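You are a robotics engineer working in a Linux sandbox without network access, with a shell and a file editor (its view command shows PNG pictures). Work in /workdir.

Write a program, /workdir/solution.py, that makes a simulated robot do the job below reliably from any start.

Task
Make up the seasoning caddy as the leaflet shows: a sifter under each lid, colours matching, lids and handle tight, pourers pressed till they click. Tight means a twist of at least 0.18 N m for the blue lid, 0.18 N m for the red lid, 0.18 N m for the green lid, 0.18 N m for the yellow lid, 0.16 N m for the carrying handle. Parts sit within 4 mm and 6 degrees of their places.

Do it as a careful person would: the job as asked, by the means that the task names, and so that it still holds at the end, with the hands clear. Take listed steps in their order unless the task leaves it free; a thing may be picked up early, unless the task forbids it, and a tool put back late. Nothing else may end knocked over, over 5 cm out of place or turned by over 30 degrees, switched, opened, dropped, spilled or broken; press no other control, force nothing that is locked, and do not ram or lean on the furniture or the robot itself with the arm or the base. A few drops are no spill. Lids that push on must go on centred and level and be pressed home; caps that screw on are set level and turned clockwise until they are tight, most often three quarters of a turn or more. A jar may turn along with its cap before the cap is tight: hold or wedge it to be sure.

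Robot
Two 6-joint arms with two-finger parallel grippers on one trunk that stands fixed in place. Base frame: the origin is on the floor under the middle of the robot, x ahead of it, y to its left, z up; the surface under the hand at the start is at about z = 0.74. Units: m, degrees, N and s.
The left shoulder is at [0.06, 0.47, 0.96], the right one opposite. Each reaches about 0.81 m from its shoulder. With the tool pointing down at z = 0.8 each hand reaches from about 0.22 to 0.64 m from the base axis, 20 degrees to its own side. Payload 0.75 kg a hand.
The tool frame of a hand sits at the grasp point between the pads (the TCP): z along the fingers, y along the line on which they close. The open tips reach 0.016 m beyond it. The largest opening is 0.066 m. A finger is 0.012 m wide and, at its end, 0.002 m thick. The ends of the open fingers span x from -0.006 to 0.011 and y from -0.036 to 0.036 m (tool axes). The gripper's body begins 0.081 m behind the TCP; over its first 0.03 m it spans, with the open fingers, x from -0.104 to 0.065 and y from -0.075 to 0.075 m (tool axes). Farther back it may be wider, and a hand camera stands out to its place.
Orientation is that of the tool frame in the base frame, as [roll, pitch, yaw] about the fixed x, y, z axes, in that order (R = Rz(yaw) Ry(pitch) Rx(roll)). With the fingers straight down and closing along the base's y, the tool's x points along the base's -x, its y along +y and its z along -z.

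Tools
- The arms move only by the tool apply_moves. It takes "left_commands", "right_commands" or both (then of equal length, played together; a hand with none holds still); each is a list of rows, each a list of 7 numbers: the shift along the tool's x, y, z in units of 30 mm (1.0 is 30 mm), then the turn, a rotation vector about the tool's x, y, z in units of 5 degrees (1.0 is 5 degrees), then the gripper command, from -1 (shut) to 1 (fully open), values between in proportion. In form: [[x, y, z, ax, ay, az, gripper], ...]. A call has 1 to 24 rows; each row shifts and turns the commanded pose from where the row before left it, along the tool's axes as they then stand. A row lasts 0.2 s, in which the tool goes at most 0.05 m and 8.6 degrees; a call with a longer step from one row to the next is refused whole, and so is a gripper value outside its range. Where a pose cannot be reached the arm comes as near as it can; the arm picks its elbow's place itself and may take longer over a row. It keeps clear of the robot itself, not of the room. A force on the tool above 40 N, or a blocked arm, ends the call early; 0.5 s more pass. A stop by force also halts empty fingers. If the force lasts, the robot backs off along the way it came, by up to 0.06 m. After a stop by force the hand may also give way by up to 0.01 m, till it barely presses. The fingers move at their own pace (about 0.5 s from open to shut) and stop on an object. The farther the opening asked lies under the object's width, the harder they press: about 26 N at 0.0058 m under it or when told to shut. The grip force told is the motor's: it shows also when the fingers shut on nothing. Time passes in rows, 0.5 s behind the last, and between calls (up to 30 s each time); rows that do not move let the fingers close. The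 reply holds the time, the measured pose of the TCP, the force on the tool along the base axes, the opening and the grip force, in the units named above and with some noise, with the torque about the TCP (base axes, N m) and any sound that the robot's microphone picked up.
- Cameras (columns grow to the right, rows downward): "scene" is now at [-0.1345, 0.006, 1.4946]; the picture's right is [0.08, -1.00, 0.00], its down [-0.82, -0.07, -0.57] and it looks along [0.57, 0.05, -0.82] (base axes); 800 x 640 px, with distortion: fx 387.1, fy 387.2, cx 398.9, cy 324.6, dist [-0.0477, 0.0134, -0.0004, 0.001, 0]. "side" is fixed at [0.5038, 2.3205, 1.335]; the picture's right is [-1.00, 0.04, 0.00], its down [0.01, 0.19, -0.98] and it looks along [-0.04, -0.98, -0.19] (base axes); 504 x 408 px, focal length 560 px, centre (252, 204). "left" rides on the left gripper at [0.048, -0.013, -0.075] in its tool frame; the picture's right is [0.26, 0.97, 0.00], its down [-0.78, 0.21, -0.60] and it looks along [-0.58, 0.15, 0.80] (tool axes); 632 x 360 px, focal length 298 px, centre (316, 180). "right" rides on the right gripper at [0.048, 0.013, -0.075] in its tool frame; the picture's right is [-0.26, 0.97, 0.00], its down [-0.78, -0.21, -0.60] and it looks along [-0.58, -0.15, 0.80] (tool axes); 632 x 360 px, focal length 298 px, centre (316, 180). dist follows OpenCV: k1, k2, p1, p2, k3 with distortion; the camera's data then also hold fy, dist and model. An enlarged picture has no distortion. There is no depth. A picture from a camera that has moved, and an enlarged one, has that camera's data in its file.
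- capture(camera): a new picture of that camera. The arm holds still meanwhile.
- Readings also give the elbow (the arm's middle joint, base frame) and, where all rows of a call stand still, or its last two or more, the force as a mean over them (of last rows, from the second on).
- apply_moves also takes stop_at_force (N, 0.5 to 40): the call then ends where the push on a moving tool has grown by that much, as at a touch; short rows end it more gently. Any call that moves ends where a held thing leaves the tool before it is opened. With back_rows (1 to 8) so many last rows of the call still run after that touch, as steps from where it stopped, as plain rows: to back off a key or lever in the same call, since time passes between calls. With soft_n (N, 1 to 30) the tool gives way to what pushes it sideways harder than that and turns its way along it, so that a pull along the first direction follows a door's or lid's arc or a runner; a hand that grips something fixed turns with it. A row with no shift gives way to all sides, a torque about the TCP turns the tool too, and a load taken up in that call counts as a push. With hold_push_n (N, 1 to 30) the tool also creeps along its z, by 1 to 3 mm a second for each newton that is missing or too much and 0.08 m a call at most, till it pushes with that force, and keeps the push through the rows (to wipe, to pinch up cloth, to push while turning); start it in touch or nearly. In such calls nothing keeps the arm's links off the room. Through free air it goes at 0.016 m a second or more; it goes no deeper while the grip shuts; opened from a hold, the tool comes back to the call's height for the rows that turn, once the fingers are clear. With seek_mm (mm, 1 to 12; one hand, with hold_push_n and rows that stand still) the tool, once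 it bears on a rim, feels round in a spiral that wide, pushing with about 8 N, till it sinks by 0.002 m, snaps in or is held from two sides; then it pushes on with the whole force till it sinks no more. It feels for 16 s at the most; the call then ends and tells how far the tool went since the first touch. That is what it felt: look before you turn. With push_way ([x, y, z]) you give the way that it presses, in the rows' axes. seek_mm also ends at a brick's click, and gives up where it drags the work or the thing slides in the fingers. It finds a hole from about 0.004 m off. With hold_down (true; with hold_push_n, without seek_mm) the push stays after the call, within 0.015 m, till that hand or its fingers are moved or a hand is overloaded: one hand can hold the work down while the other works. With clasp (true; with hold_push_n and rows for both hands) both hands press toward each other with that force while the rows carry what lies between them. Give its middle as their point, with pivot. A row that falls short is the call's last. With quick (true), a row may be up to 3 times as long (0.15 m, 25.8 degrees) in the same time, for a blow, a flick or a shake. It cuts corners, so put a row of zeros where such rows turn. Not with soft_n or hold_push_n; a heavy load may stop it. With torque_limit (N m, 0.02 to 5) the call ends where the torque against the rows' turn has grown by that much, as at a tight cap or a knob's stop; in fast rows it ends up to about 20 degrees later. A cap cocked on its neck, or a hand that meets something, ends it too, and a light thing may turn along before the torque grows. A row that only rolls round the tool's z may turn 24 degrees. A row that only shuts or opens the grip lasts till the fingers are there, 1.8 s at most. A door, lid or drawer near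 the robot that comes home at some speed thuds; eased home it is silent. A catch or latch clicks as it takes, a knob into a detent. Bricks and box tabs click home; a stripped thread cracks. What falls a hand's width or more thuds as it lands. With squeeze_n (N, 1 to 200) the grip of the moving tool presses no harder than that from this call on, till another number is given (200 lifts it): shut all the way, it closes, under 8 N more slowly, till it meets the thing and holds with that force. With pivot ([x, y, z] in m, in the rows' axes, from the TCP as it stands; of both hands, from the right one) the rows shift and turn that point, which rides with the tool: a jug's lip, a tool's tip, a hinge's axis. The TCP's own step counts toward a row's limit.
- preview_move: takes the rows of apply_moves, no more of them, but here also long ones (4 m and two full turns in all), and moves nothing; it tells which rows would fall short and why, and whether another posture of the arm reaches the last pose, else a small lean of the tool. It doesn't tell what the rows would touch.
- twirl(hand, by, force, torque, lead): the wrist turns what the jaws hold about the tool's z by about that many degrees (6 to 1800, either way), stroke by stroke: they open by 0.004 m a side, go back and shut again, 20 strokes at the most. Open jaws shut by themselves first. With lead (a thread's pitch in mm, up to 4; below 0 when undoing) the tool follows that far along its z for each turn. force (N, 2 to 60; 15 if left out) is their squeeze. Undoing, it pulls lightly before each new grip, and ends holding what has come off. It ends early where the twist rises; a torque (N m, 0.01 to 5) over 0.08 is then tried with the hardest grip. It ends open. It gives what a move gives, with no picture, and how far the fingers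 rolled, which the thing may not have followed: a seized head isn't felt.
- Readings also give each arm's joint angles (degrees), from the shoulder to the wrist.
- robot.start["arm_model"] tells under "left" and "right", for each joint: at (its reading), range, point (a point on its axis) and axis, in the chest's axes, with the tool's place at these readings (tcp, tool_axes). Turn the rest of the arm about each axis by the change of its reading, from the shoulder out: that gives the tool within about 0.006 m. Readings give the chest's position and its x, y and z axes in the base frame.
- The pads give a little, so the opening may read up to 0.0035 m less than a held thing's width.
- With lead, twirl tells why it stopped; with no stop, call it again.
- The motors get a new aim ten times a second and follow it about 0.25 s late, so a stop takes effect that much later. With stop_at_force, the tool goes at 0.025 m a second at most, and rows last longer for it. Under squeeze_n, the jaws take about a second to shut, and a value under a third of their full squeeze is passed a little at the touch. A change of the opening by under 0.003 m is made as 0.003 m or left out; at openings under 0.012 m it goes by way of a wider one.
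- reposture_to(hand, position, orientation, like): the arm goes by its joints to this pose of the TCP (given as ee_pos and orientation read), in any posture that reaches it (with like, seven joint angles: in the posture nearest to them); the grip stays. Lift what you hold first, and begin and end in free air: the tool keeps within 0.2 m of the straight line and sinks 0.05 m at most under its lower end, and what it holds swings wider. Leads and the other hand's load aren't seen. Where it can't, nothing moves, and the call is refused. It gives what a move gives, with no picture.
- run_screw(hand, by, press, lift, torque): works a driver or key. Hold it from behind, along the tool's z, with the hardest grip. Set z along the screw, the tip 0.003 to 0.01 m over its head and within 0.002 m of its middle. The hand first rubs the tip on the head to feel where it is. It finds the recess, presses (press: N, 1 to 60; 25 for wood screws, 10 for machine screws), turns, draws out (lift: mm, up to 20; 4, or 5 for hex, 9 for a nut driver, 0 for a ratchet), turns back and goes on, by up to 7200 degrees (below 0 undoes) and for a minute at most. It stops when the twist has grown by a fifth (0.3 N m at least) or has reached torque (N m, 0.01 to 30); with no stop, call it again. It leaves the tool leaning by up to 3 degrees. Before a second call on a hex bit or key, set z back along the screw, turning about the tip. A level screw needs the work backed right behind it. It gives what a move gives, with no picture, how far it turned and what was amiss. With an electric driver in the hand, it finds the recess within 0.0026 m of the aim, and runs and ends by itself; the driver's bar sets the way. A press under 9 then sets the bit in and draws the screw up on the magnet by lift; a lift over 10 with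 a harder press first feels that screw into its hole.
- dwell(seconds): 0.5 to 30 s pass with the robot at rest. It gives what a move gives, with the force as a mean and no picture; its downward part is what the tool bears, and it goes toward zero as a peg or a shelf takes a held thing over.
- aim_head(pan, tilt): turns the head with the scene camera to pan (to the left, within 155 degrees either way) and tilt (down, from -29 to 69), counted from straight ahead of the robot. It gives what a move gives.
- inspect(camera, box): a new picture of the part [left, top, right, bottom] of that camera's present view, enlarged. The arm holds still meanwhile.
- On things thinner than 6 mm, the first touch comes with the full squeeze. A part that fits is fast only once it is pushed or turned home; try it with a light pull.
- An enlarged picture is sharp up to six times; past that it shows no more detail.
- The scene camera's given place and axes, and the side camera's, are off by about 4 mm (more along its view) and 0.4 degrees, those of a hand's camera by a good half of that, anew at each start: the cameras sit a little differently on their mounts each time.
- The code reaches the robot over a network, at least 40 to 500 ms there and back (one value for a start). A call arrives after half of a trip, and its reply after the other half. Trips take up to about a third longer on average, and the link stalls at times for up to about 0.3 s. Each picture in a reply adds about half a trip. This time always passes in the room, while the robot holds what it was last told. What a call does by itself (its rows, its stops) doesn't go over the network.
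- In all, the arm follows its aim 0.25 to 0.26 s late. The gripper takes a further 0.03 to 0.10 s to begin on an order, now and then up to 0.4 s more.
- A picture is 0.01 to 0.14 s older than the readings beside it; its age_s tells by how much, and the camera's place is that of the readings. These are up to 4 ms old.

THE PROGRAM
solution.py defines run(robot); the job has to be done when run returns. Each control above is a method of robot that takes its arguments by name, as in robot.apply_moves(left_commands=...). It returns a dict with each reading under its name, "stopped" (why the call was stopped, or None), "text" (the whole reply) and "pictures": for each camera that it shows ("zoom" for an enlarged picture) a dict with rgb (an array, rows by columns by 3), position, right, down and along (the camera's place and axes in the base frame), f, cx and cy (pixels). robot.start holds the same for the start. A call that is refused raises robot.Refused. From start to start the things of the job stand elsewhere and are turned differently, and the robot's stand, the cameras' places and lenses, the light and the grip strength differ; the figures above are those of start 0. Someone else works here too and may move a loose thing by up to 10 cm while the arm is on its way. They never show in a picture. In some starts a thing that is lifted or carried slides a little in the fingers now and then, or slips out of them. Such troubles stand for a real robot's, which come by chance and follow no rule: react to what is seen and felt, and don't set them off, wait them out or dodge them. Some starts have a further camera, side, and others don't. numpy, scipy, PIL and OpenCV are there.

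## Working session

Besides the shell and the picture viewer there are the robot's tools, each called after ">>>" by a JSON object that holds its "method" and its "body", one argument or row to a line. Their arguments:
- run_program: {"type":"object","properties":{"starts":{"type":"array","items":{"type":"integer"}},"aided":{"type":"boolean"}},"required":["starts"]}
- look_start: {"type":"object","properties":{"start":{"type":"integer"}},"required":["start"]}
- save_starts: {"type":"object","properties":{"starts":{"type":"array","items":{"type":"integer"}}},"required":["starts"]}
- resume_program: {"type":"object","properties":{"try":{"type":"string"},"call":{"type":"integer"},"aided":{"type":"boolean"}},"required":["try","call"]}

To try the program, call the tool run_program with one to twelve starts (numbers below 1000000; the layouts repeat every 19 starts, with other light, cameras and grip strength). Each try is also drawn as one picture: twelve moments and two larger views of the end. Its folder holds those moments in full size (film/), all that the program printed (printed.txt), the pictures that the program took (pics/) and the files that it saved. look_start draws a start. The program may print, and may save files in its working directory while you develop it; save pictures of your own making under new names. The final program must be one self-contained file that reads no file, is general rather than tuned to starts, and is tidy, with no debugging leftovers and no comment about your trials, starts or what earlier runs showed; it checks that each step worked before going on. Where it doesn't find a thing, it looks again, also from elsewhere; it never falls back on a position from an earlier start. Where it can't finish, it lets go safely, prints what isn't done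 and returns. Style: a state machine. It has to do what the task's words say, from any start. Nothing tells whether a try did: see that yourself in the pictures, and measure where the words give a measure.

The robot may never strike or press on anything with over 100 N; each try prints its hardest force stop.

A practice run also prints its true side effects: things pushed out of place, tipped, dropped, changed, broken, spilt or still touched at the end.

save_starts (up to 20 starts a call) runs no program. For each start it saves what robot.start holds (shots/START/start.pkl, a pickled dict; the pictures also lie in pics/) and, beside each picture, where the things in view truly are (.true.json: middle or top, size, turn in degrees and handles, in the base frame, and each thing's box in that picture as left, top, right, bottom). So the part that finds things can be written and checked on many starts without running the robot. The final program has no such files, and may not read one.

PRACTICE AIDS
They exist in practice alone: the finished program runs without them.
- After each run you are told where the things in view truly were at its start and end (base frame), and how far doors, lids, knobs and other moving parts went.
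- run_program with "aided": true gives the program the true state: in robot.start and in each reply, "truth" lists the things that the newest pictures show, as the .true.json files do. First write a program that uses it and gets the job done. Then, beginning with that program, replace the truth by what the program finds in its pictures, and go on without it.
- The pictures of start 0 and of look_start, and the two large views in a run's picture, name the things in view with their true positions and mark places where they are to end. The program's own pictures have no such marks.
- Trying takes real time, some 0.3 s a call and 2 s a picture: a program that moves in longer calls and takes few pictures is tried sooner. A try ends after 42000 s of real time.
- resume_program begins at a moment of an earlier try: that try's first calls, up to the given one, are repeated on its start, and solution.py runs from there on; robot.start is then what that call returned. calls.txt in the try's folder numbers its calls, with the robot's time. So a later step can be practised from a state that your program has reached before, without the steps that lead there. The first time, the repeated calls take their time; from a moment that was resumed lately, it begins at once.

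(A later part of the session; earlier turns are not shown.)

```bash
cd /workdir && ls && diff -rq src old/src_077; wc -l solution.py src/*; cat endpics.py; cat t126.py
```

```text
build.py
cal1.py
cal2.py
cal3.py
crops.py
dev.py
dims.py
dr.py
dv.py
e1.py
e2.py
e3.py
ed.py
endpics.py
exp
fl.py
lastpics.py
lg.sh
lint.py
mont.py
old
pics
res.sh
rp.py
runs
shots
shw.py
solution.py
src
start0
t1.py
t10.py
t100.py
t101.py
t102.py
t103.py
t104.py
t105.py
t106.py
t107.py
t108.py
t109.py
t11.py
t110.py
t111.py
t112.py
t113.py
t114.py
t115.py
t116.py
t117.py
t118.py
t119.py
t120.py
t121.py
t122.py
t123.py
t124.py
t125.py
t126.py
t2.py
t20.py
t21.py
t22.py
t23.py
t24.py
t25.py
t26.py
t27.py
t28.py
t29.py
t3.py
t30.py
t31.py
t32.py
t33.py
t34.py
t35.py
t36.py
t37.py
t38.py
t39.py
t4.py
t40.py
t41.py
t42.py
t43.py
t44.py
t45.py
t46.py
t47.py
t48.py
t5.py
t50.py
t51.py
t52.py
t53.py
t54.py
t55.py
t56.py
t57.py
t58.py
t6.py
t60.py
t61.py
t62.py
t63.py
t64.py
t65.py
t66.py
t67.py
t68.py
t69.py
t7.py
t70.py
t71.py
t72.py
t73.py
t74.py
t75.py
t76.py
t77.py
t78.py
t79.py
t8.py
t80.py
t81.py
t82.py
t83.py
t84.py
t85.py
t86.py
t87.py
t9.py
t90.py
t91.py
t92.py
t93.py
t94.py
t95.py
t96.py
t97.py
t98.py
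t99.py
tmp
truth.py
vs.py
Files src/45_parts.py and old/src_077/45_parts.py differ
Files src/70_eye.py and old/src_077/70_eye.py differ
  2651 solution.py
    25 src/00_head.py
    88 src/10_geom.py
   239 src/20_arm.py
   231 src/30_view.py
   140 src/40_caddy.py
   300 src/45_parts.py
   320 src/50_hand.py
   156 src/55_world.py
   390 src/60_plan.py
   184 src/70_eye.py
   585 src/80_job.py
  5309 total
import sys,glob,os
from PIL import Image,ImageDraw
runs=sorted(glob.glob(f'runs/{sys.argv[1]}_*'))
S=Image.new('RGB',(320*len(runs),440*2))
for k,r in enumerate(runs):
    fs=sorted(glob.glob(r+'/pics/*zoom.png'),key=lambda f:int(os.path.basename(f).split('_')[0]))
    n=[int(os.path.basename(f).split('_')[0]) for f in fs]
    mids=[f for f,a,b in zip(fs,n,n[1:]+[10**9]) if b-a>2]
    # the last survey before the first long gap (a lid takes ~100 calls)
    m=[int(os.path.basename(f).split('_')[0]) for f in mids]
    j=next(i for i in range(8,len(m)-1) if m[i+1]-m[i]>85)
    for row,f in enumerate((mids[j],mids[-1])):
        i=Image.open(f).convert('RGB'); i=i.crop((240,70,560,510)); ImageDraw.Draw(i).text((4,4),f[5:],fill=(255,255,0)); S.paste(i,(320*k,440*row))
S.save('tmp/a.png')
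from dv import *
run='078_start117'
A=[840,1032,1038,1048,1053,1056]; B=[1078,1081,1083,1095,1097]; C=[1117,1118,1126,1131,1158,1199,1201,1209,1223,1227,1292,1295,1307,1310,1323,1326,1338,1341,1354,1357]
src=open('src/45_parts.py').read(); f=src[src.index('def find_resting'):]
for a,b in zip(sys.argv[1::2],sys.argv[2::2]): assert a in f; f=f.replace(a,b)
exec(f)
out=[]
for p in A+B+C:
    w,h,v=look_at(run,p)
    c=np.array([.48,.45,.759] if p in A else [.54,.41,.759]); true=unit([-.62,-.78,0] if p in A else -UP if p in B else [.36,-.93,0])
    f=find_resting(v,Fallen('holder','steel'),w.floor_round(c,.03))
    e=angle_between(f.axis,true)/DEG; out.append('%d:%.0f/%.2f'%(p,e,f.match(v)))
print(sys.argv[2::2],' '.join(out))
```

```bash
cd /workdir && diff -ru old/src_077 src
```

```text
diff -ru old/src_077/45_parts.py src/45_parts.py
--- old/src_077/45_parts.py	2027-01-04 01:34:34.205063790 +0000
+++ src/45_parts.py	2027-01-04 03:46:30.939808176 +0000
@@ -33,13 +33,16 @@
     "handle": [(None, profile((9, 118), (17, 124), (17, 142), (13, 146), (0, 146))),
                ("steel", profile((0, 0), (7, 0), (7, 118))), ("steel", profile((13, 146), (0, 146)))],
 }
-# Further pieces by which a fallen part's foot is told from its top.
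-ENDS = {
-    "jar": [("steel", profile((0, 0), (23, 0), (23, 52), (18.5, 56), (18.5, 65), (16, 70), (0, 70)))],
-    "cruet": [("steel", profile((0, 0), (22, 0), (22, 72), (10, 88), (10, 104), (0, 104)))],
-    "sifter": [("steel", profile((0, 0), (16.2, 0))), (None, profile((0, 0), (18.5, 0))),
+# The same for a fallen part, with the pieces by which its foot is told from its top.
+FALLEN_LOOKS = LOOKS | {
+    "jar": [*LOOKS["jar"], ("steel", profile((0, 0), (23, 0), (23, 52), (18.5, 56), (18.5, 65), (16, 70), (0, 70)))],
+    "cruet": [*LOOKS["cruet"], ("steel", profile((0, 0), (22, 0), (22, 72), (10, 88), (10, 104), (0, 104)))],
+    "holder": [("steel", profile((0, 0), (13.5, 0), (15, 2), (15, 57), (13, 60), (0, 60))),
+               ("steel", profile((0, 0), (13.5, 0))), ("steel", profile((13, 60), (0, 60))),
+               ("black", profile((3, 60.1), (0, 60.1))), ("steel", profile((3, 60.1), (0, 60.1)))],
+    "sifter": [*LOOKS["sifter"], ("steel", profile((0, 0), (16.2, 0))), (None, profile((0, 0), (18.5, 0))),
                ("steel", profile((1.3, 9.8), (0, 9.8)))],
-    "lid": [("steel", profile((0, 0), (19.3, 0))), ("steel", profile((0, 0), (22.8, 0)))],
+    "lid": [*LOOKS["lid"], ("steel", profile((0, 0), (19.3, 0))), ("steel", profile((0, 0), (22.8, 0)))],
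 }
 # The kinds that may rest on their sides.
 LYING = ("pourer", "handle")
@@ -143,7 +146,7 @@
         u = unit(sight - height * self.axis)
         v, away = np.cross(self.axis, u), max(sight @ u, 1e-6)
         groups = []
-        for colour, shape in LOOKS[self.kind] + (ENDS.get(self.kind, []) if self.fallen else []):
+        for colour, shape in (FALLEN_LOOKS if self.fallen else LOOKS)[self.kind]:
             rows = []
             r, z = shape
             dr, dz = unit(np.diff(shape).T).T
diff -ru old/src_077/70_eye.py src/70_eye.py
--- old/src_077/70_eye.py	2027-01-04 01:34:34.205095370 +0000
+++ src/70_eye.py	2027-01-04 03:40:02.210651546 +0000
@@ -63,6 +63,10 @@
         # From one side their ways of resting look much alike, so each view judges that anew.
         anew = Fallen(part.kind, part.colour) if part.fallen else part
         found = likeliest(view, [found, find_resting(view, anew, floor)])
+        if part.fallen and found.axis @ part.axis < -0.9:
+            # So do its two ends; only a view that plainly tells them apart turns it round.
+            as_before = fit_resting(view, found.pointing(-found.axis))
+            found = found if found.evidence(view) > as_before.evidence(view) + 10 else as_before
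     elif found.match(view) < doubt:
         standing = Fallen(part.kind, part.colour, found.p, found.axis)
         fallen = find_resting(view, standing, floor) or standing
```

```bash
cd /workdir && cat src/45_parts.py
```

```text
# ---------------------------------------------------------------- parts

def profile(*corners):
    """The outline of a turned piece from its foot up, given as (radius, height) in mm."""
    return 0.001 * np.array(corners, float).T


# The room that each kind of part takes up.
BULK = {
    "jar": profile((23, 0), (23, 52), (18.5, 56), (18.5, 70)),
    "cruet": profile((22, 0), (22, 72), (12, 90), (12, 104)),
    "holder": profile((15, 0), (15, 61)),
    "sifter": profile((18.7, 0), (18.7, 10)),
    "lid": profile((23.3, 0), (23.3, 22.6)),
    "pourer": profile((7, 0), (7, 8.9), (13, 9), (13, 20), (11, 22), (4, 22.1), (2.5, 40)),
    "handle": profile((7, 0), (7, 117.9), (9, 118), (17, 124), (17, 142), (13, 146)),
    "sleeve": profile((11.5, 0), (11.5, 23)),
    "stud": profile((11, 0), (11, 2), (4, 2.1), (4, 17)),
}
# The pieces of it that a camera makes out, with their colour (None: the part's own).
LOOKS = {
    "jar": [(None, profile((23.3, 19.8), (23.3, 45.9)))],
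    "cruet": [(None, profile((22.3, 23.6), (22.3, 49.8)))],
    "holder": [("steel", profile((15, 0), (15, 57))), ("steel", profile((13, 60.5), (0, 60.5))),
               ("black", profile((3, 60.6), (0, 60.6)))],
    "sifter": [(None, profile((18.5, 9.8), (0, 9.8))), ("steel", profile((0, 0), (18.7, 0), (18.7, 9.8), (0, 9.8)))],
    "lid": [(None, profile((0, 0), (23.3, 0), (23.3, 22.6), (0, 22.6))), ("steel", profile((22.8, 22.6), (0, 22.6)))],
    "pourer": [(None, profile((0, 0), (5.5, 0), (7, 1.5), (7, 9), (13, 9), (13, 20))),
               ("steel", profile((4, 22), (2.5, 40), (0, 40))), ("steel", profile((13, 20), (11, 22), (0, 22))),
               ("steel", profile((0, 0), (5.5, 0), (7, 1.5), (7, 9)))],
    "handle": [(None, profile((9, 118), (17, 124), (17, 142), (13, 146), (0, 146))),
               ("steel", profile((0, 0), (7, 0), (7, 118))), ("steel", profile((13, 146), (0, 146)))],
}
# The same for a fallen part, with the pieces by which its foot is told from its top.
FALLEN_LOOKS = LOOKS | {
    "jar": [*LOOKS["jar"], ("steel", profile((0, 0), (23, 0), (23, 52), (18.5, 56), (18.5, 65), (16, 70), (0, 70)))],
    "cruet": [*LOOKS["cruet"], ("steel", profile((0, 0), (22, 0), (22, 72), (10, 88), (10, 104), (0, 104)))],
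    "holder": [("steel", profile((0, 0), (13.5, 0), (15, 2), (15, 57), (13, 60), (0, 60))),
               ("steel", profile((0, 0), (13.5, 0))), ("steel", profile((13, 60), (0, 60))),
               ("black", profile((3, 60.1), (0, 60.1))), ("steel", profile((3, 60.1), (0, 60.1)))],
    "sifter": [*LOOKS["sifter"], ("steel", profile((0, 0), (16.2, 0))), (None, profile((0, 0), (18.5, 0))),
               ("steel", profile((1.3, 9.8), (0, 9.8)))],
    "lid": [*LOOKS["lid"], ("steel", profile((0, 0), (19.3, 0))), ("steel", profile((0, 0), (22.8, 0)))],
}
# The kinds that may rest on their sides.
LYING = ("pourer", "handle")
# The contrast from which a part counts as seen, and from which it does in the hand.
PLAIN, FAINT = 0.42, 0.36
# The match from which a part counts as found; grey ones have more look-alikes.
SURE = {"jar": 0.55, "cruet": 0.56, "lid": 0.55, "handle": 0.55, "holder": 0.62, "pourer": 0.66, "sifter": 0.7}
# The match from which a part counts as seen on its seat; a bare neck or well has much the same outline.
SEATED = {"jar": 0.48, "cruet": 0.59, "lid": 0.47, "handle": 0.48, "holder": 0.49, "pourer": 0.5, "sifter": 0.77}
# The evidence from which a part counts as found fallen.
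AMPLE = 8


class Part(Outlined):
    """A turned part: where the middle of its foot is, and its axis from there to its top."""
    # Whether it has to be stood up again, and whether it may lie any way.
    fallen = tumbled = False

    def __init__(self, kind, colour, p=(0, 0, 0), axis=UP):
        self.kind, self.colour = kind, colour
        self.p, self.axis = np.array(p, float), unit(axis)
        self.radius, self.height = BULK[kind].max(1)

    def __str__(self):
        return self.kind if self.colour in ("steel", "white", "wood") else f"{self.colour} {self.kind}"

    @property
    def middle(self):
        return self.at(self.height / 2)

    @property
    def mark(self):
        """The middle of the piece by which it is best made out."""
        return self.at(LOOKS[self.kind][0][1][1].mean())

    @property
    def upright(self):
        return self.axis[2] > 0.7

    def oddness(self):
        """How unlikely it is to rest with this axis, up to 1."""
        return 0.0 if self.upright else abs(self.axis[2])

    def shows_in(self, view):
        """Whether a view shows it just here surely enough for it to count as found."""
        return self.match(view) > SURE[self.kind]

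    def at(self, height):
        return self.p + height * self.axis

    def posed(self, p, axis=UP, height=0.0):
        """The same part with this axis, and with the point at this height on it at p."""
        return type(self)(self.kind, self.colour, p - height * unit(axis), axis)

    def shifted(self, shift):
        return self.posed(self.p + shift, self.axis)

    def turned(self, R, height):
        """The same part turned about the point at this height on its axis."""
        return self.posed(self.at(height), R @ self.axis, height)

    def pointing(self, axis):
        """The same part turned about its mark to have this axis."""
        return self.posed(self.mark, axis, norm(self.mark - self.p))

    def laid(self, point, axis):
        """The same part with this axis, at rest on a floor with its mark over a point of it."""
        part = self.pointing(axis)
        return part.shifted(point - at_height(part.mark, part.rings()[..., 2].min()))

    def into(self, p, R):
        """The same part in the frame at p with the axes R."""
        return self.posed((self.p - p) @ R, self.axis @ R)

    def out_of(self, p, R):
        """The same part, which is given in the frame at p with the axes R, in the base frame."""
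        return self.posed(p + R @ self.p, R @ self.axis)

    def holds(self, points, shape, margin=0.0):
        """Whether points lie within a profile of the part, grown by a margin."""
        d = points - self.p
        z = d @ self.axis
        r = np.sqrt(np.maximum(np.sum(d * d, -1) - z * z, 0))
        radii, heights = shape
        return (r < np.interp(z, heights, radii) + margin) & (z > heights[0] - margin) & (z < heights[-1] + margin)

    def rings(self, step=1.0, count=16):
        """Rings of points on its surface, at each corner of its bulk and at most a step apart."""
        radii, heights = BULK[self.kind]
        z = np.union1d(heights, np.arange(0, self.height, step))
        ring = heading(np.arange(count) * 2 * np.pi / count) @ between(UP, self.axis).T
        return self.p + z[:, None, None] * self.axis + np.interp(z, heights, radii)[:, None, None] * ring

    def hide_in(self, view):
        for pair in itertools.pairwise(self.rings()):
            view.hide(np.vstack(pair), 3)

    def edges(self, eye):
        sight = eye - self.p
        height = sight @ self.axis
        u = unit(sight - height * self.axis)
        v, away = np.cross(self.axis, u), max(sight @ u, 1e-6)
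        groups = []
        for colour, shape in (FALLEN_LOOKS if self.fallen else LOOKS)[self.kind]:
            rows = []
            r, z = shape
            dr, dz = unit(np.diff(shape).T).T
            for k in np.nonzero(r)[0]:
                angles = np.linspace(0, 2 * np.pi, int(12 + 1700 * r[k]), endpoint=False)
                out = np.outer(np.cos(angles), u) + np.outer(np.sin(angles), v)
                # A rim shows as an outline where just one of the faces that meet there faces the eye.
                below, above = ((dz[j] * (away * np.cos(angles) - r[k]) - dr[j] * (height - z[k])) / norm(sight)
                                if 0 <= j < len(dr) else -np.ones_like(angles) for j in (k - 1, k))
                least = 0.01 if 0 < k < len(dr) else 0.15
                for j, way, own, other in ((k - 1, -1, below, above), (k, 1, above, below)):
                    rows += [(self.at(z[k]) + r[k] * o, way * (dr[j] * o + dz[j] * self.axis), np.cross(self.axis, o))
                             for o in out[(own > least) & (other < 0)]]
            for k in np.nonzero(dz > 0.1)[0]:
                slope = dr[k] / dz[k]
                c = (r[k] + slope * (height - z[k])) / away
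                for o in [c * u + side * np.sqrt(1 - c * c) * v for side in (1, -1)] if abs(c) < 1 else []:
                    rows += [(self.at(z[k] + h) + (r[k] + slope * h) * o, -o, dr[k] * o + dz[k] * self.axis)
                             for h in np.arange(0.001, z[k + 1] - z[k], 0.0025 * norm(sight) / away)]
            if not rows:
                continue
            points, inward, along = np.array(rows).transpose(1, 0, 2)
            shown = np.ones(len(points), bool)
            if self.kind in LYING or self.fallen and len(r) > 5:
                to_eye = unit(eye - points)
                outward = unit(np.cross(to_eye, along))
                outward *= -np.sign(np.sum(outward * inward, 1))[:, None]
                run = np.arange(-0.04, 0.04, 0.001)
                rays = (points + 0.0008 * outward)[:, None] + to_eye[:, None] * run[:, None]
                whole = BULK[self.kind] if self.kind in LYING else shape
                shown = ~np.any(self.holds(rays, shape) | self.holds(rays, whole) & (run > 0), 1)
            if shown.any():
                groups.append((points[shown], inward[shown], along[shown], colour or self.colour))
        return groups


class Fallen(Part):
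    """A part that has been dropped or knocked over."""
    fallen = tumbled = True

    def oddness(self):
        if self.kind == "sifter":
            return norm(self.axis[:2])
        return max(-self.axis[2], 0.0) if self.height > 2 * self.radius else 0.0

    def shows_in(self, view):
        return super().shows_in(view) and self.evidence(view) > AMPLE


class Laid(Part):
    """A fallen part of which it is known how it was lying, and that most likely still lies so."""
    fallen = True

    def oddness(self):
        return -1.5


def width_at(part, height):
    return 2 * np.interp(height, *BULK[part.kind][::-1])


def fit_part(view, part, shift, lean, reaches=(0.003, 0.002, 0.001, 0.001)):
    """Fits a part's pose to its edges in a view.

    The columns of shift and lean span how far its middle is expected to be off and turned.
    """
    first, x = part, np.zeros(6)

    def moved(x):
        return first.posed(first.middle + shift @ x[:3], rot(lean @ x[3:]) @ first.axis, first.height / 2)

    for reach in reaches:
        pixels = max(2.0, reach * view.scale(first.middle))
        points, found, normal, _ = part.trace(view, pixels)

        def residual(x):
            now = moved(x)
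            turn = between(part.axis, now.axis)
            return misfit(view, now.p + (points - part.p) @ turn.T, found, normal) * min(1.0, 3 / pixels), x
        x = gauss_newton(residual, x, 2, 0.6)
        part = moved(x)
    return part


def resting_poses(part, point, yaws):
    """Ways in which a part may rest with its thickest place over a point of the floor."""
    if part.fallen:
        tilts = np.array([0, 22, 45, 68, 112, 135, 158, 180]) * DEG
        tilted = [np.cos(tilt) * UP + np.sin(tilt) * heading(yaw) for tilt in tilts
                  for yaw in np.linspace(0, 2 * np.pi, 1 + int(16 * np.sin(tilt)), endpoint=False)]
        return [part.laid(point, axis) for axis in [*heading(yaws), *tilted]]
    if part.kind == "pourer":
        return [part.posed(point + part.radius * UP, heading(yaw), 0.015) for yaw in yaws] + [part.posed(point)]
    if part.kind == "handle":
        return [part.posed(point + part.radius * UP, heading(yaw) + 0.04 * UP, 0.133) for yaw in yaws]
    return [part.posed(point)]


def fit_resting(view, part):
    """Fits the pose of a part that is known to rest on a floor."""
    if part.tumbled:
        return fit_part(view, part, 0.005 * np.eye(3), 8 * DEG * np.eye(3), (0.004, 0.003, 0.002, 0.001, 0.001))
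    if not part.upright:
        lean = np.stack([5 * DEG * UP, 3 * DEG * np.cross(part.axis, UP), 0 * UP], 1)
        return fit_part(view, part, np.diag([0.004, 0.004, 0.001]), lean)
    return fit_part(view, part, np.diag([0.004, 0.004, 0.0003]), np.zeros((3, 3)))


def refine_resting(view, part, reach, turns):
    """A resting part fitted to a view, within reach of this pose and, if it lies, turned by one of these angles."""
    starts, fits = [part], []
    if part.kind == "pourer" and not part.upright:
        # A pourer may rest tipped onto its spout or its plug, or be propped up by a tray's rim.
        starts = [part.posed(part.at(0.015), heading(bearing(part.axis)) + np.tan(tip * DEG) * UP, 0.015)
                  for tip in (0, -13, 13, -28, 31)]
    for start in starts:
        poses = [start] if start.upright else [start.turned(rot_z(turn), norm(start.mark - start.p)) for turn in turns]
        fits.append(fit_resting(view, search(view, poses, reach, 0.0015)))
    if part.tumbled:
        fits.append(fit_resting(view, fits[0].pointing(-fits[0].axis)))
    return likeliest(view, fits)


def likeliest(view, poses):
    """Of some resting poses of a part, the one for which a view bears out most edges; an odd one needs more."""
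    return max(filter(None, poses), key=lambda pose: pose.evidence(view) - 15 * pose.oddness(), default=None)


def find_resting(view, part, floor):
    """The pose that a view bears out best for a part that rests on one of these floor points; or None."""
    centre = floor.mean(0)
    shifts = floor - centre
    yaws = np.arange(0, 360, 6 if part.kind == "handle" else 20) * DEG
    poses = resting_poses(part, centre, yaws)
    scores = np.zeros((len(poses), len(shifts)))
    colour = blur(likeness(view.rgb, part.colour) * (1 - view.hidden), 0.002 * view.scale(centre))
    for k, pose in enumerate(poses):
        groups = pose.edges(view.p)
        for points, inward, *_ in groups[:1]:
            likely = sample(colour, view.project((points + 0.003 * inward)[::6] + shifts[:, None])).mean(1) > 0.2
            scores[k, likely] = pose.contrast(view, shifts[likely], 0.0025, 3)
        if part.fallen:
            # A pose that shows few edges matches more easily by chance.
            scores[k] = (scores[k] - UNSEEN) * np.sqrt(sum(len(group[0]) for group in groups))
    fits, (count, least) = [], (20, 0) if part.fallen else (8, 0.6 * scores.max())
    while len(fits) < count and scores.max() > least:
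        k, j = np.unravel_index(scores.argmax(), scores.shape)
        fits.append(refine_resting(view, poses[k].shifted(shifts[j]), 0.003, yaws[1] * np.array([-0.5, 0, 0.5])))
        similar = [pose.axis @ poses[k].axis > np.cos(25 * DEG) for pose in poses]
        scores[np.ix_(similar, norm(shifts - shifts[j]) < 0.008)] = 0
    return likeliest(view, fits)
```

```bash
cd /workdir && cat src/70_eye.py src/55_world.py
```

```text
# ---------------------------------------------------------------- the scene camera

WORK_AREA = np.array([0.47, 0.07])
SIDES = {"left": 1, "right": -1}
USUAL_SIDE = {"jar": "left", "cruet": "left", "pourer": "left", "holder": "left",
              "sifter": "right", "lid": "right", "handle": "right"}


def turned(kind, x, y, degrees):
    return [kind(x, y, angle * DEG) for angle in degrees]


def follow_caddy(world, view, covering=()):
    """Brings the caddy's pose up to date from a view, if that shows enough of it. False if it is not made out."""
    last, clear = world.caddy, view.without([*world.parts(), *covering])
    if last.in_sight(clear) < 50:
        return True
    world.caddy, share_here = fit_board(clear, last)
    if share_here > 0.65:
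        return True
    world.caddy = search_caddy(view.without(covering), last.p, 0.13, last.yaw + np.arange(-60, 61, 2) * DEG)
    clear = view.without([*world.parts(), *covering])
    moved, share = fit_board(clear, world.caddy, (0.008, 0.006, 0.004, 0.002, 0.001))
    world.caddy = moved if share > 0.65 else last
    return share > 0.65 or share_here > 0.45


def follow_stack(world, view, site):
    """Brings the place of the parts at a site up to date, as far as a view shows one of them."""
    for k in range(len(world.stack(site))):
        part, *above = world.stack(site)[k:]
        clear = view.without([*above, *world.before(part, view.p)])
        found = fit_part(clear, part, np.diag([0.001, 0.001, 0.0005]), np.zeros((3, 3)))
        if found.match(clear) > 0.45:
            world.align(site, found.p)


def see_stack(world, view, site):
    """The parts at a site as a view shows the topmost: upright, or pushed aslant in their well; None if it is gone."""
    stack = world.stack(site)
    whole, heights = stack[-1].in_sight(view), [part.p[2] - stack[0].p[2] for part in stack]
    view = view.without(world.before(stack[-1], view.p))
    # A part stays aslant only once its foot has got onto the well's rim.
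    poses = [stack[-1].posed(stack[0].p - 0.004 * way + 0.007 * UP, UP + np.tan(19 * DEG) * way, -heights[-1])
             for way in heading(np.arange(0, 360, 15) * DEG)]
    upright, aslant = (fit_part(view, search(view, starts, 0.003, 0.0015), 0.001 * np.eye(3), DEG * np.eye(3))
                       for starts in (stack[-1:], poses))
    if site in WELLS and aslant.shows_in(view) and aslant.evidence(view) > max(upright.evidence(view), 0) + AMPLE:
        return [part.posed(aslant.p, aslant.axis, heights[-1] - height) for part, height in zip(stack, heights)]
    return stack if upright.in_sight(view) < 0.5 * whole or upright.match(view) > SEATED[upright.kind] else None


def refind(world, view, part, reach, doubt=0.0):
    """A resting part as a view shows it, within reach of where it was; or None.

    Where it matches less well than doubt, it is asked whether it has fallen over or leans on something.
    """
    view, floor = view.without(world.before(part, view.p)), world.floor_round(part.mark, 0.018)
    found = refine_resting(view, part, reach, np.arange(-3, 4) * (2 if part.kind == "handle" else 10) * DEG)
    if part.kind == "pourer" or part.fallen:
        # From one side their ways of resting look much alike, so each view judges that anew.
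        anew = Fallen(part.kind, part.colour) if part.fallen else part
        found = likeliest(view, [found, find_resting(view, anew, floor)])
        if part.fallen and found.axis @ part.axis < -0.9:
            # So do its two ends; only a view that plainly tells them apart turns it round.
            as_before = fit_resting(view, found.pointing(-found.axis))
            found = found if found.evidence(view) > as_before.evidence(view) + 10 else as_before
    elif found.match(view) < doubt:
        standing = Fallen(part.kind, part.colour, found.p, found.axis)
        fallen = find_resting(view, standing, floor) or standing
        needed = max(standing.evidence(view) + 3, AMPLE)
        if fallen.axis @ found.axis < np.cos(8 * DEG) and fallen.evidence(view) > needed:
            found = fallen
    return found if (found.shows_in(view) if found.tumbled else found.plainness(view) > PLAIN) else None


def find_missing(world, view, parts, around, reach):
    """Looks for these missing parts on the floor round a point, and notes those that the view shows."""
    view = view.without([*world.parts(), *world.doubtful, world.sleeve()])
    view.hide(world.leaflet.edges(view.p)[0][0], 3)
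    floor = world.floor_round(around, reach)
    floor = floor[world.edge.local(floor)[:, 0] > -0.01]
    if not any(part.fallen for part in parts):
        view.hide(world.caddy.place(box(*zip(-Caddy.HALF, Caddy.HALF), (TABLE - TOP, 0), 1)), 2)
        floor = floor[world.caddy.outside(floor) > 0.005]
    for part in parts:
        for other in world.loose + world.doubtful:
            floor = floor[~other.holds(floor + 0.008 * UP, BULK[other.kind], 0.008)]
        fits = [find_resting(view, part, floor)]
        if part.kind == "handle":
            fits.append(fit_part(view, part.posed(world.sleeve().p), 0.003 * np.eye(3), np.diag([2, 2, 0]) * DEG,
                                 (0.005, 0.003, 0.002, 0.001)))
        found = likeliest(view, fits)
        # A rim or an edge easily passes for a fallen part that rests oddly.
        dubious = found and found.fallen and found.evidence(view) < AMPLE + 10 * found.oddness()
        if found and found.shows_in(view) and not dubious:
            found.hide_in(view)
            # A sifter on its edge shows poorly from above, so one plain view of it has to do.
            on_edge = found.kind == "sifter" and abs(found.axis[2]) < 0.1 and found.evidence(view) > 3 * AMPLE
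            world.loose.append(Laid(found.kind, found.colour, found.p, found.axis) if on_edge else found)


class Eye:
    """The scene camera, set right by its first view of the caddy."""

    def __init__(self, robot):
        self.robot = robot
        self.wide = self.pose = self.gain = None

    def tile(self, xs, ys, zs=(TABLE, TABLE)):
        """An enlarged view of a box."""
        pixels = self.wide.project(box(xs, ys, zs, 1))
        frame = [*np.maximum(pixels.min(0), 0), *np.minimum(pixels.max(0), self.wide.size)]
        picture = self.robot.inspect(camera="scene", box=[float(v) for v in frame])["pictures"]["zoom"]
        return View(picture, self.pose, self.gain)

    def middle(self, y):
        return self.tile((0.2, 0.76), (y - 0.22, y + 0.22))

    def beside(self, y):
        return self.tile((0.25, 0.7), (y - 0.21, y + 0.21), (TABLE, TABLE + 0.06))

    def find_caddy(self):
        for pan in (8, -10, 26):
            self.robot.aim_head(pan=pan, tilt=50)
            picture = self.robot.capture(camera="scene")["pictures"]["scene"]
            self.pose, self.wide = None, View(picture, gain=ROOM_GREY / np.median(picture["rgb"].reshape(-1, 3), 0))
            caddy = search_caddy(self.wide, WORK_AREA, 0.25, np.arange(0, 360, 3) * DEG)
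            self.gain = BAMBOO / caddy.colour(self.wide)
            view = self.middle(caddy.p[1])
            caddy = fit_board(view, caddy, (0.008, 0.006, 0.004, 0.002))[0]
            view, _, share = register(view, caddy)
            if share > 0.7:
                self.pose = view.p, view.R
                self.wide = View(picture, self.pose, self.gain)
                return caddy
        raise Trouble("the caddy is nowhere to be seen")

    def first_survey(self):
        """Finds the caddy, the trays, the leaflet and the table's edge."""
        world = World(self.find_caddy())
        for side, sign in SIDES.items():
            y = world.caddy.p[1] + 0.31 * sign
            view = self.beside(y)
            tray = search(view, turned(Tray, 0.48, y, range(-8, 9, 2)), 0.09, 0.005, 2)
            world.trays[side] = fit_board(view, tray)[0]
        x, y = np.mean([tray.p[:2] for tray in world.trays.values()], 0)
        leaflet = search(self.wide, turned(Leaflet, x + 0.2, y, range(-12, 13, 2)), (0.12, 0.15), 0.007)
        world.leaflet = fit_board(self.wide, leaflet, (0.008, 0.005))[0]
        world.edge = search(self.wide, turned(TableEdge, x - 0.22, y, np.arange(-3, 3.1, 0.5)), (0.06, 0), 0.003)
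        return world

    def areas(self, world, sides):
        """Views of the table on these sides of the caddy and in the middle, each with the point that it is aimed at."""
        y = np.mean([tray.p[1] for tray in world.trays.values()])
        areas = {side: (self.beside(world.trays[side].p[1]), world.trays[side].p) for side in sides}
        areas["middle"] = self.middle(y), np.array([WORK_AREA[0], y])
        if not follow_caddy(world, areas["middle"][0]):
            raise Trouble("the caddy is not made out")
        for view, _ in areas.values():
            view.hide(world.edge.place(box((-0.2, 0), (-1, 1), (0, 0), 0.1)), 2)
        return areas

    def survey(self, world, sides):
        """Brings the caddy and the loose parts on these sides of it up to date, and returns the view of the caddy."""
        areas = self.areas(world, sides)
        for part in sorted(world.loose, key=lambda part: part.p[0]):
            view, centre = min(areas.values(), key=lambda area: abs(area[1][1] - part.p[1]))
            if abs(centre[1] - part.p[1]) < 0.21:
                world.loose.remove(part)
                hidden = part.in_sight(view.without(world.before(part, view.p))) < 0.5 * part.in_sight(view)
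                found = part if hidden else refind(world, view, part, 0.006)
                if found:
                    # Fitted again and again from one side, a lying part would creep along the line of sight.
                    unmoved = norm(found.mark - part.mark) < 0.003 and angle_between(found.axis, part.axis) < 4 * DEG
                    world.loose.append(part if unmoved and not part.upright else found)
        for usual in (True, False):
            for side, (view, centre) in areas.items():
                parts = [part for part in world.missing if (USUAL_SIDE[part.kind] == side) == usual]
                parts.sort(key=lambda part: list(USUAL_SIDE).index(part.kind))
                find_missing(world, view, parts, centre, 0.25)
        return areas["middle"][0]


# ---------------------------------------------------------------- the table as last seen

SPICES = ("blue", "red", "green", "yellow")
SAUCES = ("black", "orange")
# Each part with its site on the caddy, in the leaflet's order.
ASSEMBLY = ([(Part("jar", c), c) for c in SPICES] + [(Part("sifter", "white"), c) for c in SPICES]
            + [(Part("lid", c), c) for c in SPICES] + [(Part("cruet", c), c) for c in SAUCES]
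            + [(Part("pourer", c), c) for c in SAUCES]
            + [(Part("holder", "steel"), "steel"), (Part("handle", "wood"), "stud")])
# The height of a part's foot over the wells' floors where it enters its seat, rests in it, and is home.
Seat = namedtuple("Seat", "entry rest home")
SEATS = {
    "jar": Seat(WELL_DEPTH, 0.0, 0.0),
    "cruet": Seat(WELL_DEPTH, 0.0, 0.0),
    "holder": Seat(WELL_DEPTH, 0.0, 0.0),
    "sifter": Seat(0.070, 0.064, 0.064),
    "lid": Seat(0.074, 0.060, 0.0536),
    "pourer": Seat(0.104, 0.0965, 0.0956),
    "handle": Seat(0.030, 0.020, 0.015),
}
SLEEVE = (0.097, 0.069)
# The plate that the arms stand on.
PLATE_FRONT, PLATE_TOP = 0.19, 0.836


def step_name(part, site):
    return f"sifter on the {site} jar" if part.kind == "sifter" else str(part)


class World:
    """What stands on the table: the boards, the loose parts, and the parts on the caddy."""

    def __init__(self, caddy):
        self.caddy = caddy
        self.leaflet = self.edge = None
        self.trays = {}
        self.loose, self.doubtful = [], []
        self.fitted = {}

    @property
    def missing(self):
        """The parts whose place is not known."""
        wanted, found = (Counter((part.kind, part.colour) for part in parts)
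                         for parts in ([part for part, _ in ASSEMBLY], self.parts()))
        return [Part(*key) for key in (wanted - found).elements()]

    def fit(self, part, site):
        self.fitted[part.kind, site] = part.into(self.caddy.p, self.caddy.R)

    def on_caddy(self, kind, site):
        return self.fitted[kind, site].out_of(self.caddy.p, self.caddy.R)

    def stack(self, site):
        """The parts at a site, from the lowest up."""
        return [self.on_caddy(kind, at) for kind, at in self.fitted if at == site]

    def align(self, site, point):
        """Notes that the parts at a site stand on the upright line through a point."""
        for part in self.stack(site):
            self.fit(part.posed(at_height(point, part.p[2])), site)

    def seat(self, part, site, height):
        """A part upright over its seat, with its foot at this height over the wells' floors."""
        point, under = self.caddy.site(site, height), [other for other in self.stack(site) if other.kind != part.kind]
        return part.posed(at_height(under[0].p, point[2]) if under else point)

    def sleeve(self):
        return Part("sleeve", "steel", at_height(self.trays["right"].at(*SLEEVE), TRAY_FLOOR))

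    def parts(self):
        return self.loose + [self.on_caddy(*key) for key in self.fitted]

    def before(self, part, eye):
        """The parts beside this one that lie nearer to an eye."""
        beside = [other for other in self.parts() if norm((other.middle - part.middle)[:2]) > 0.015]
        return [other for other in beside if norm(other.middle - eye) < norm(part.middle - eye)]

    def floor(self, points):
        """The points of the table, a tray or the caddy's top that lie straight under these."""
        points = np.array(points, float)
        points[..., 2] = TABLE
        for board, z in [*((tray, TRAY_FLOOR) for tray in self.trays.values()), (self.caddy, TOP)]:
            points[board.outside(points) < 0, 2] = z
        return points

    def floor_round(self, point, reach):
        return self.floor(level_grid(point[:2] - reach, point[:2] + reach, TABLE, 0.003).reshape(-1, 3))


def disc(size):
    y, x = np.ogrid[-size:size + 1, -size:size + 1]
    return np.uint8(x * x + y * y <= size * size + 1)


class Relief:
    """The heights of all that stands on the table, on a grid; and the stances found among them so far."""

    CELL, LOW = 0.002, np.array([0.0, -0.9])
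    GRID = level_grid(LOW, (1.0, 0.9), TABLE, CELL)

    def __init__(self, world, without=(), caddy=True):
        heights = np.where(self.GRID[..., 0] < PLATE_FRONT, PLATE_TOP, TABLE).astype(np.float32)
        self.trays = list(world.trays.values())
        for tray in self.trays:
            outside = tray.outside(self.GRID)
            heights[outside < 0] = Tray.LEVEL
            heights[outside < -RIM - 0.001] = TRAY_FLOOR
        behind, aside = np.moveaxis(world.leaflet.local(self.GRID)[..., :2], -1, 0)
        slope = np.minimum((behind + 0.006) / LEAFLET_SLOPE[0], Leaflet.LENGTH) * LEAFLET_SLOPE[2]
        heights = np.maximum(heights, np.float32(TABLE + slope * (np.abs(aside) < Leaflet.WIDTH / 2 + 0.005)))
        parts = [world.sleeve()] + [part for part in world.loose if part not in without]
        if caddy:
            heights[world.caddy.outside(self.GRID) < 0] = TOP
            parts += [world.on_caddy(*key) for key in world.fitted if key not in without]
            parts.append(Part("stud", "steel", world.caddy.site("stud", WELL_DEPTH)))
        slices = [np.vstack(pair) for part in parts for pair in itertools.pairwise(part.rings(0.006, 24))]
        layer = np.zeros_like(heights)
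        for points in sorted(slices, key=lambda points: points[:, 2].max()):
            hull = cv2.convexHull(np.int32(np.rint((points[:, 1::-1] - self.LOW[::-1]) / self.CELL)))
            cv2.fillConvexPoly(layer, hull, points[:, 2].max())
        self.grown = {0: np.maximum(heights, layer)}
        self.stances = {}

    def pare(self, point, depth):
        """Pares the things round a point by this depth, so that fingers may be planned to nudge them aside."""
        pared = cv2.erode(self.grown[0], disc(round(depth / self.CELL)))
        self.grown = {0: np.where(norm((self.GRID - point)[..., :2]) < 0.07, pared, self.grown[0])}
        self.stances = {}

    def cells(self, points):
        index = np.rint((points[..., :2] - self.LOW) / self.CELL).astype(int)
        return tuple(np.clip(index[..., k], 0, self.GRID.shape[k] - 1) for k in (0, 1))

    def under(self, points, margin):
        """The height of the tallest thing within a margin of each point, seen from above."""
        size = round(margin / self.CELL)
        if size not in self.grown:
            self.grown[size] = cv2.dilate(self.grown[0], disc(size))
        return self.grown[size][self.cells(points)]

    def clears(self, points, margin, above=0.001):
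        return bool(np.all(points[..., 2] > self.under(points, margin) + above))

    def past_rim(self, point, points):
        """How far the low ones among these points reach past the middle of a tray's rim, seen from a point."""
        low = points[points[:, 2] < Tray.LEVEL + 0.002]
        return max(np.max((tray.outside(low) + RIM / 2) * -np.sign(tray.outside(point)), initial=-1.0)
                   for tray in self.trays)

    def bare_room(self, height):
        """For each cell, how far off the nearest thing higher than this is; below zero inside one."""
        bare = np.uint8(self.grown[0] <= height)
        outside, inside = (cv2.distanceTransform(cells, cv2.DIST_L2, 5) for cells in (bare, 1 - bare))
        return self.CELL * (outside - inside)
```

```bash
cd /workdir && sed -i 's/i.crop((240,70,560,510))/i.resize((550,440)).crop((115,0,435,440))/' endpics.py && python3 endpics.py 078
```

```text
(no output)
```

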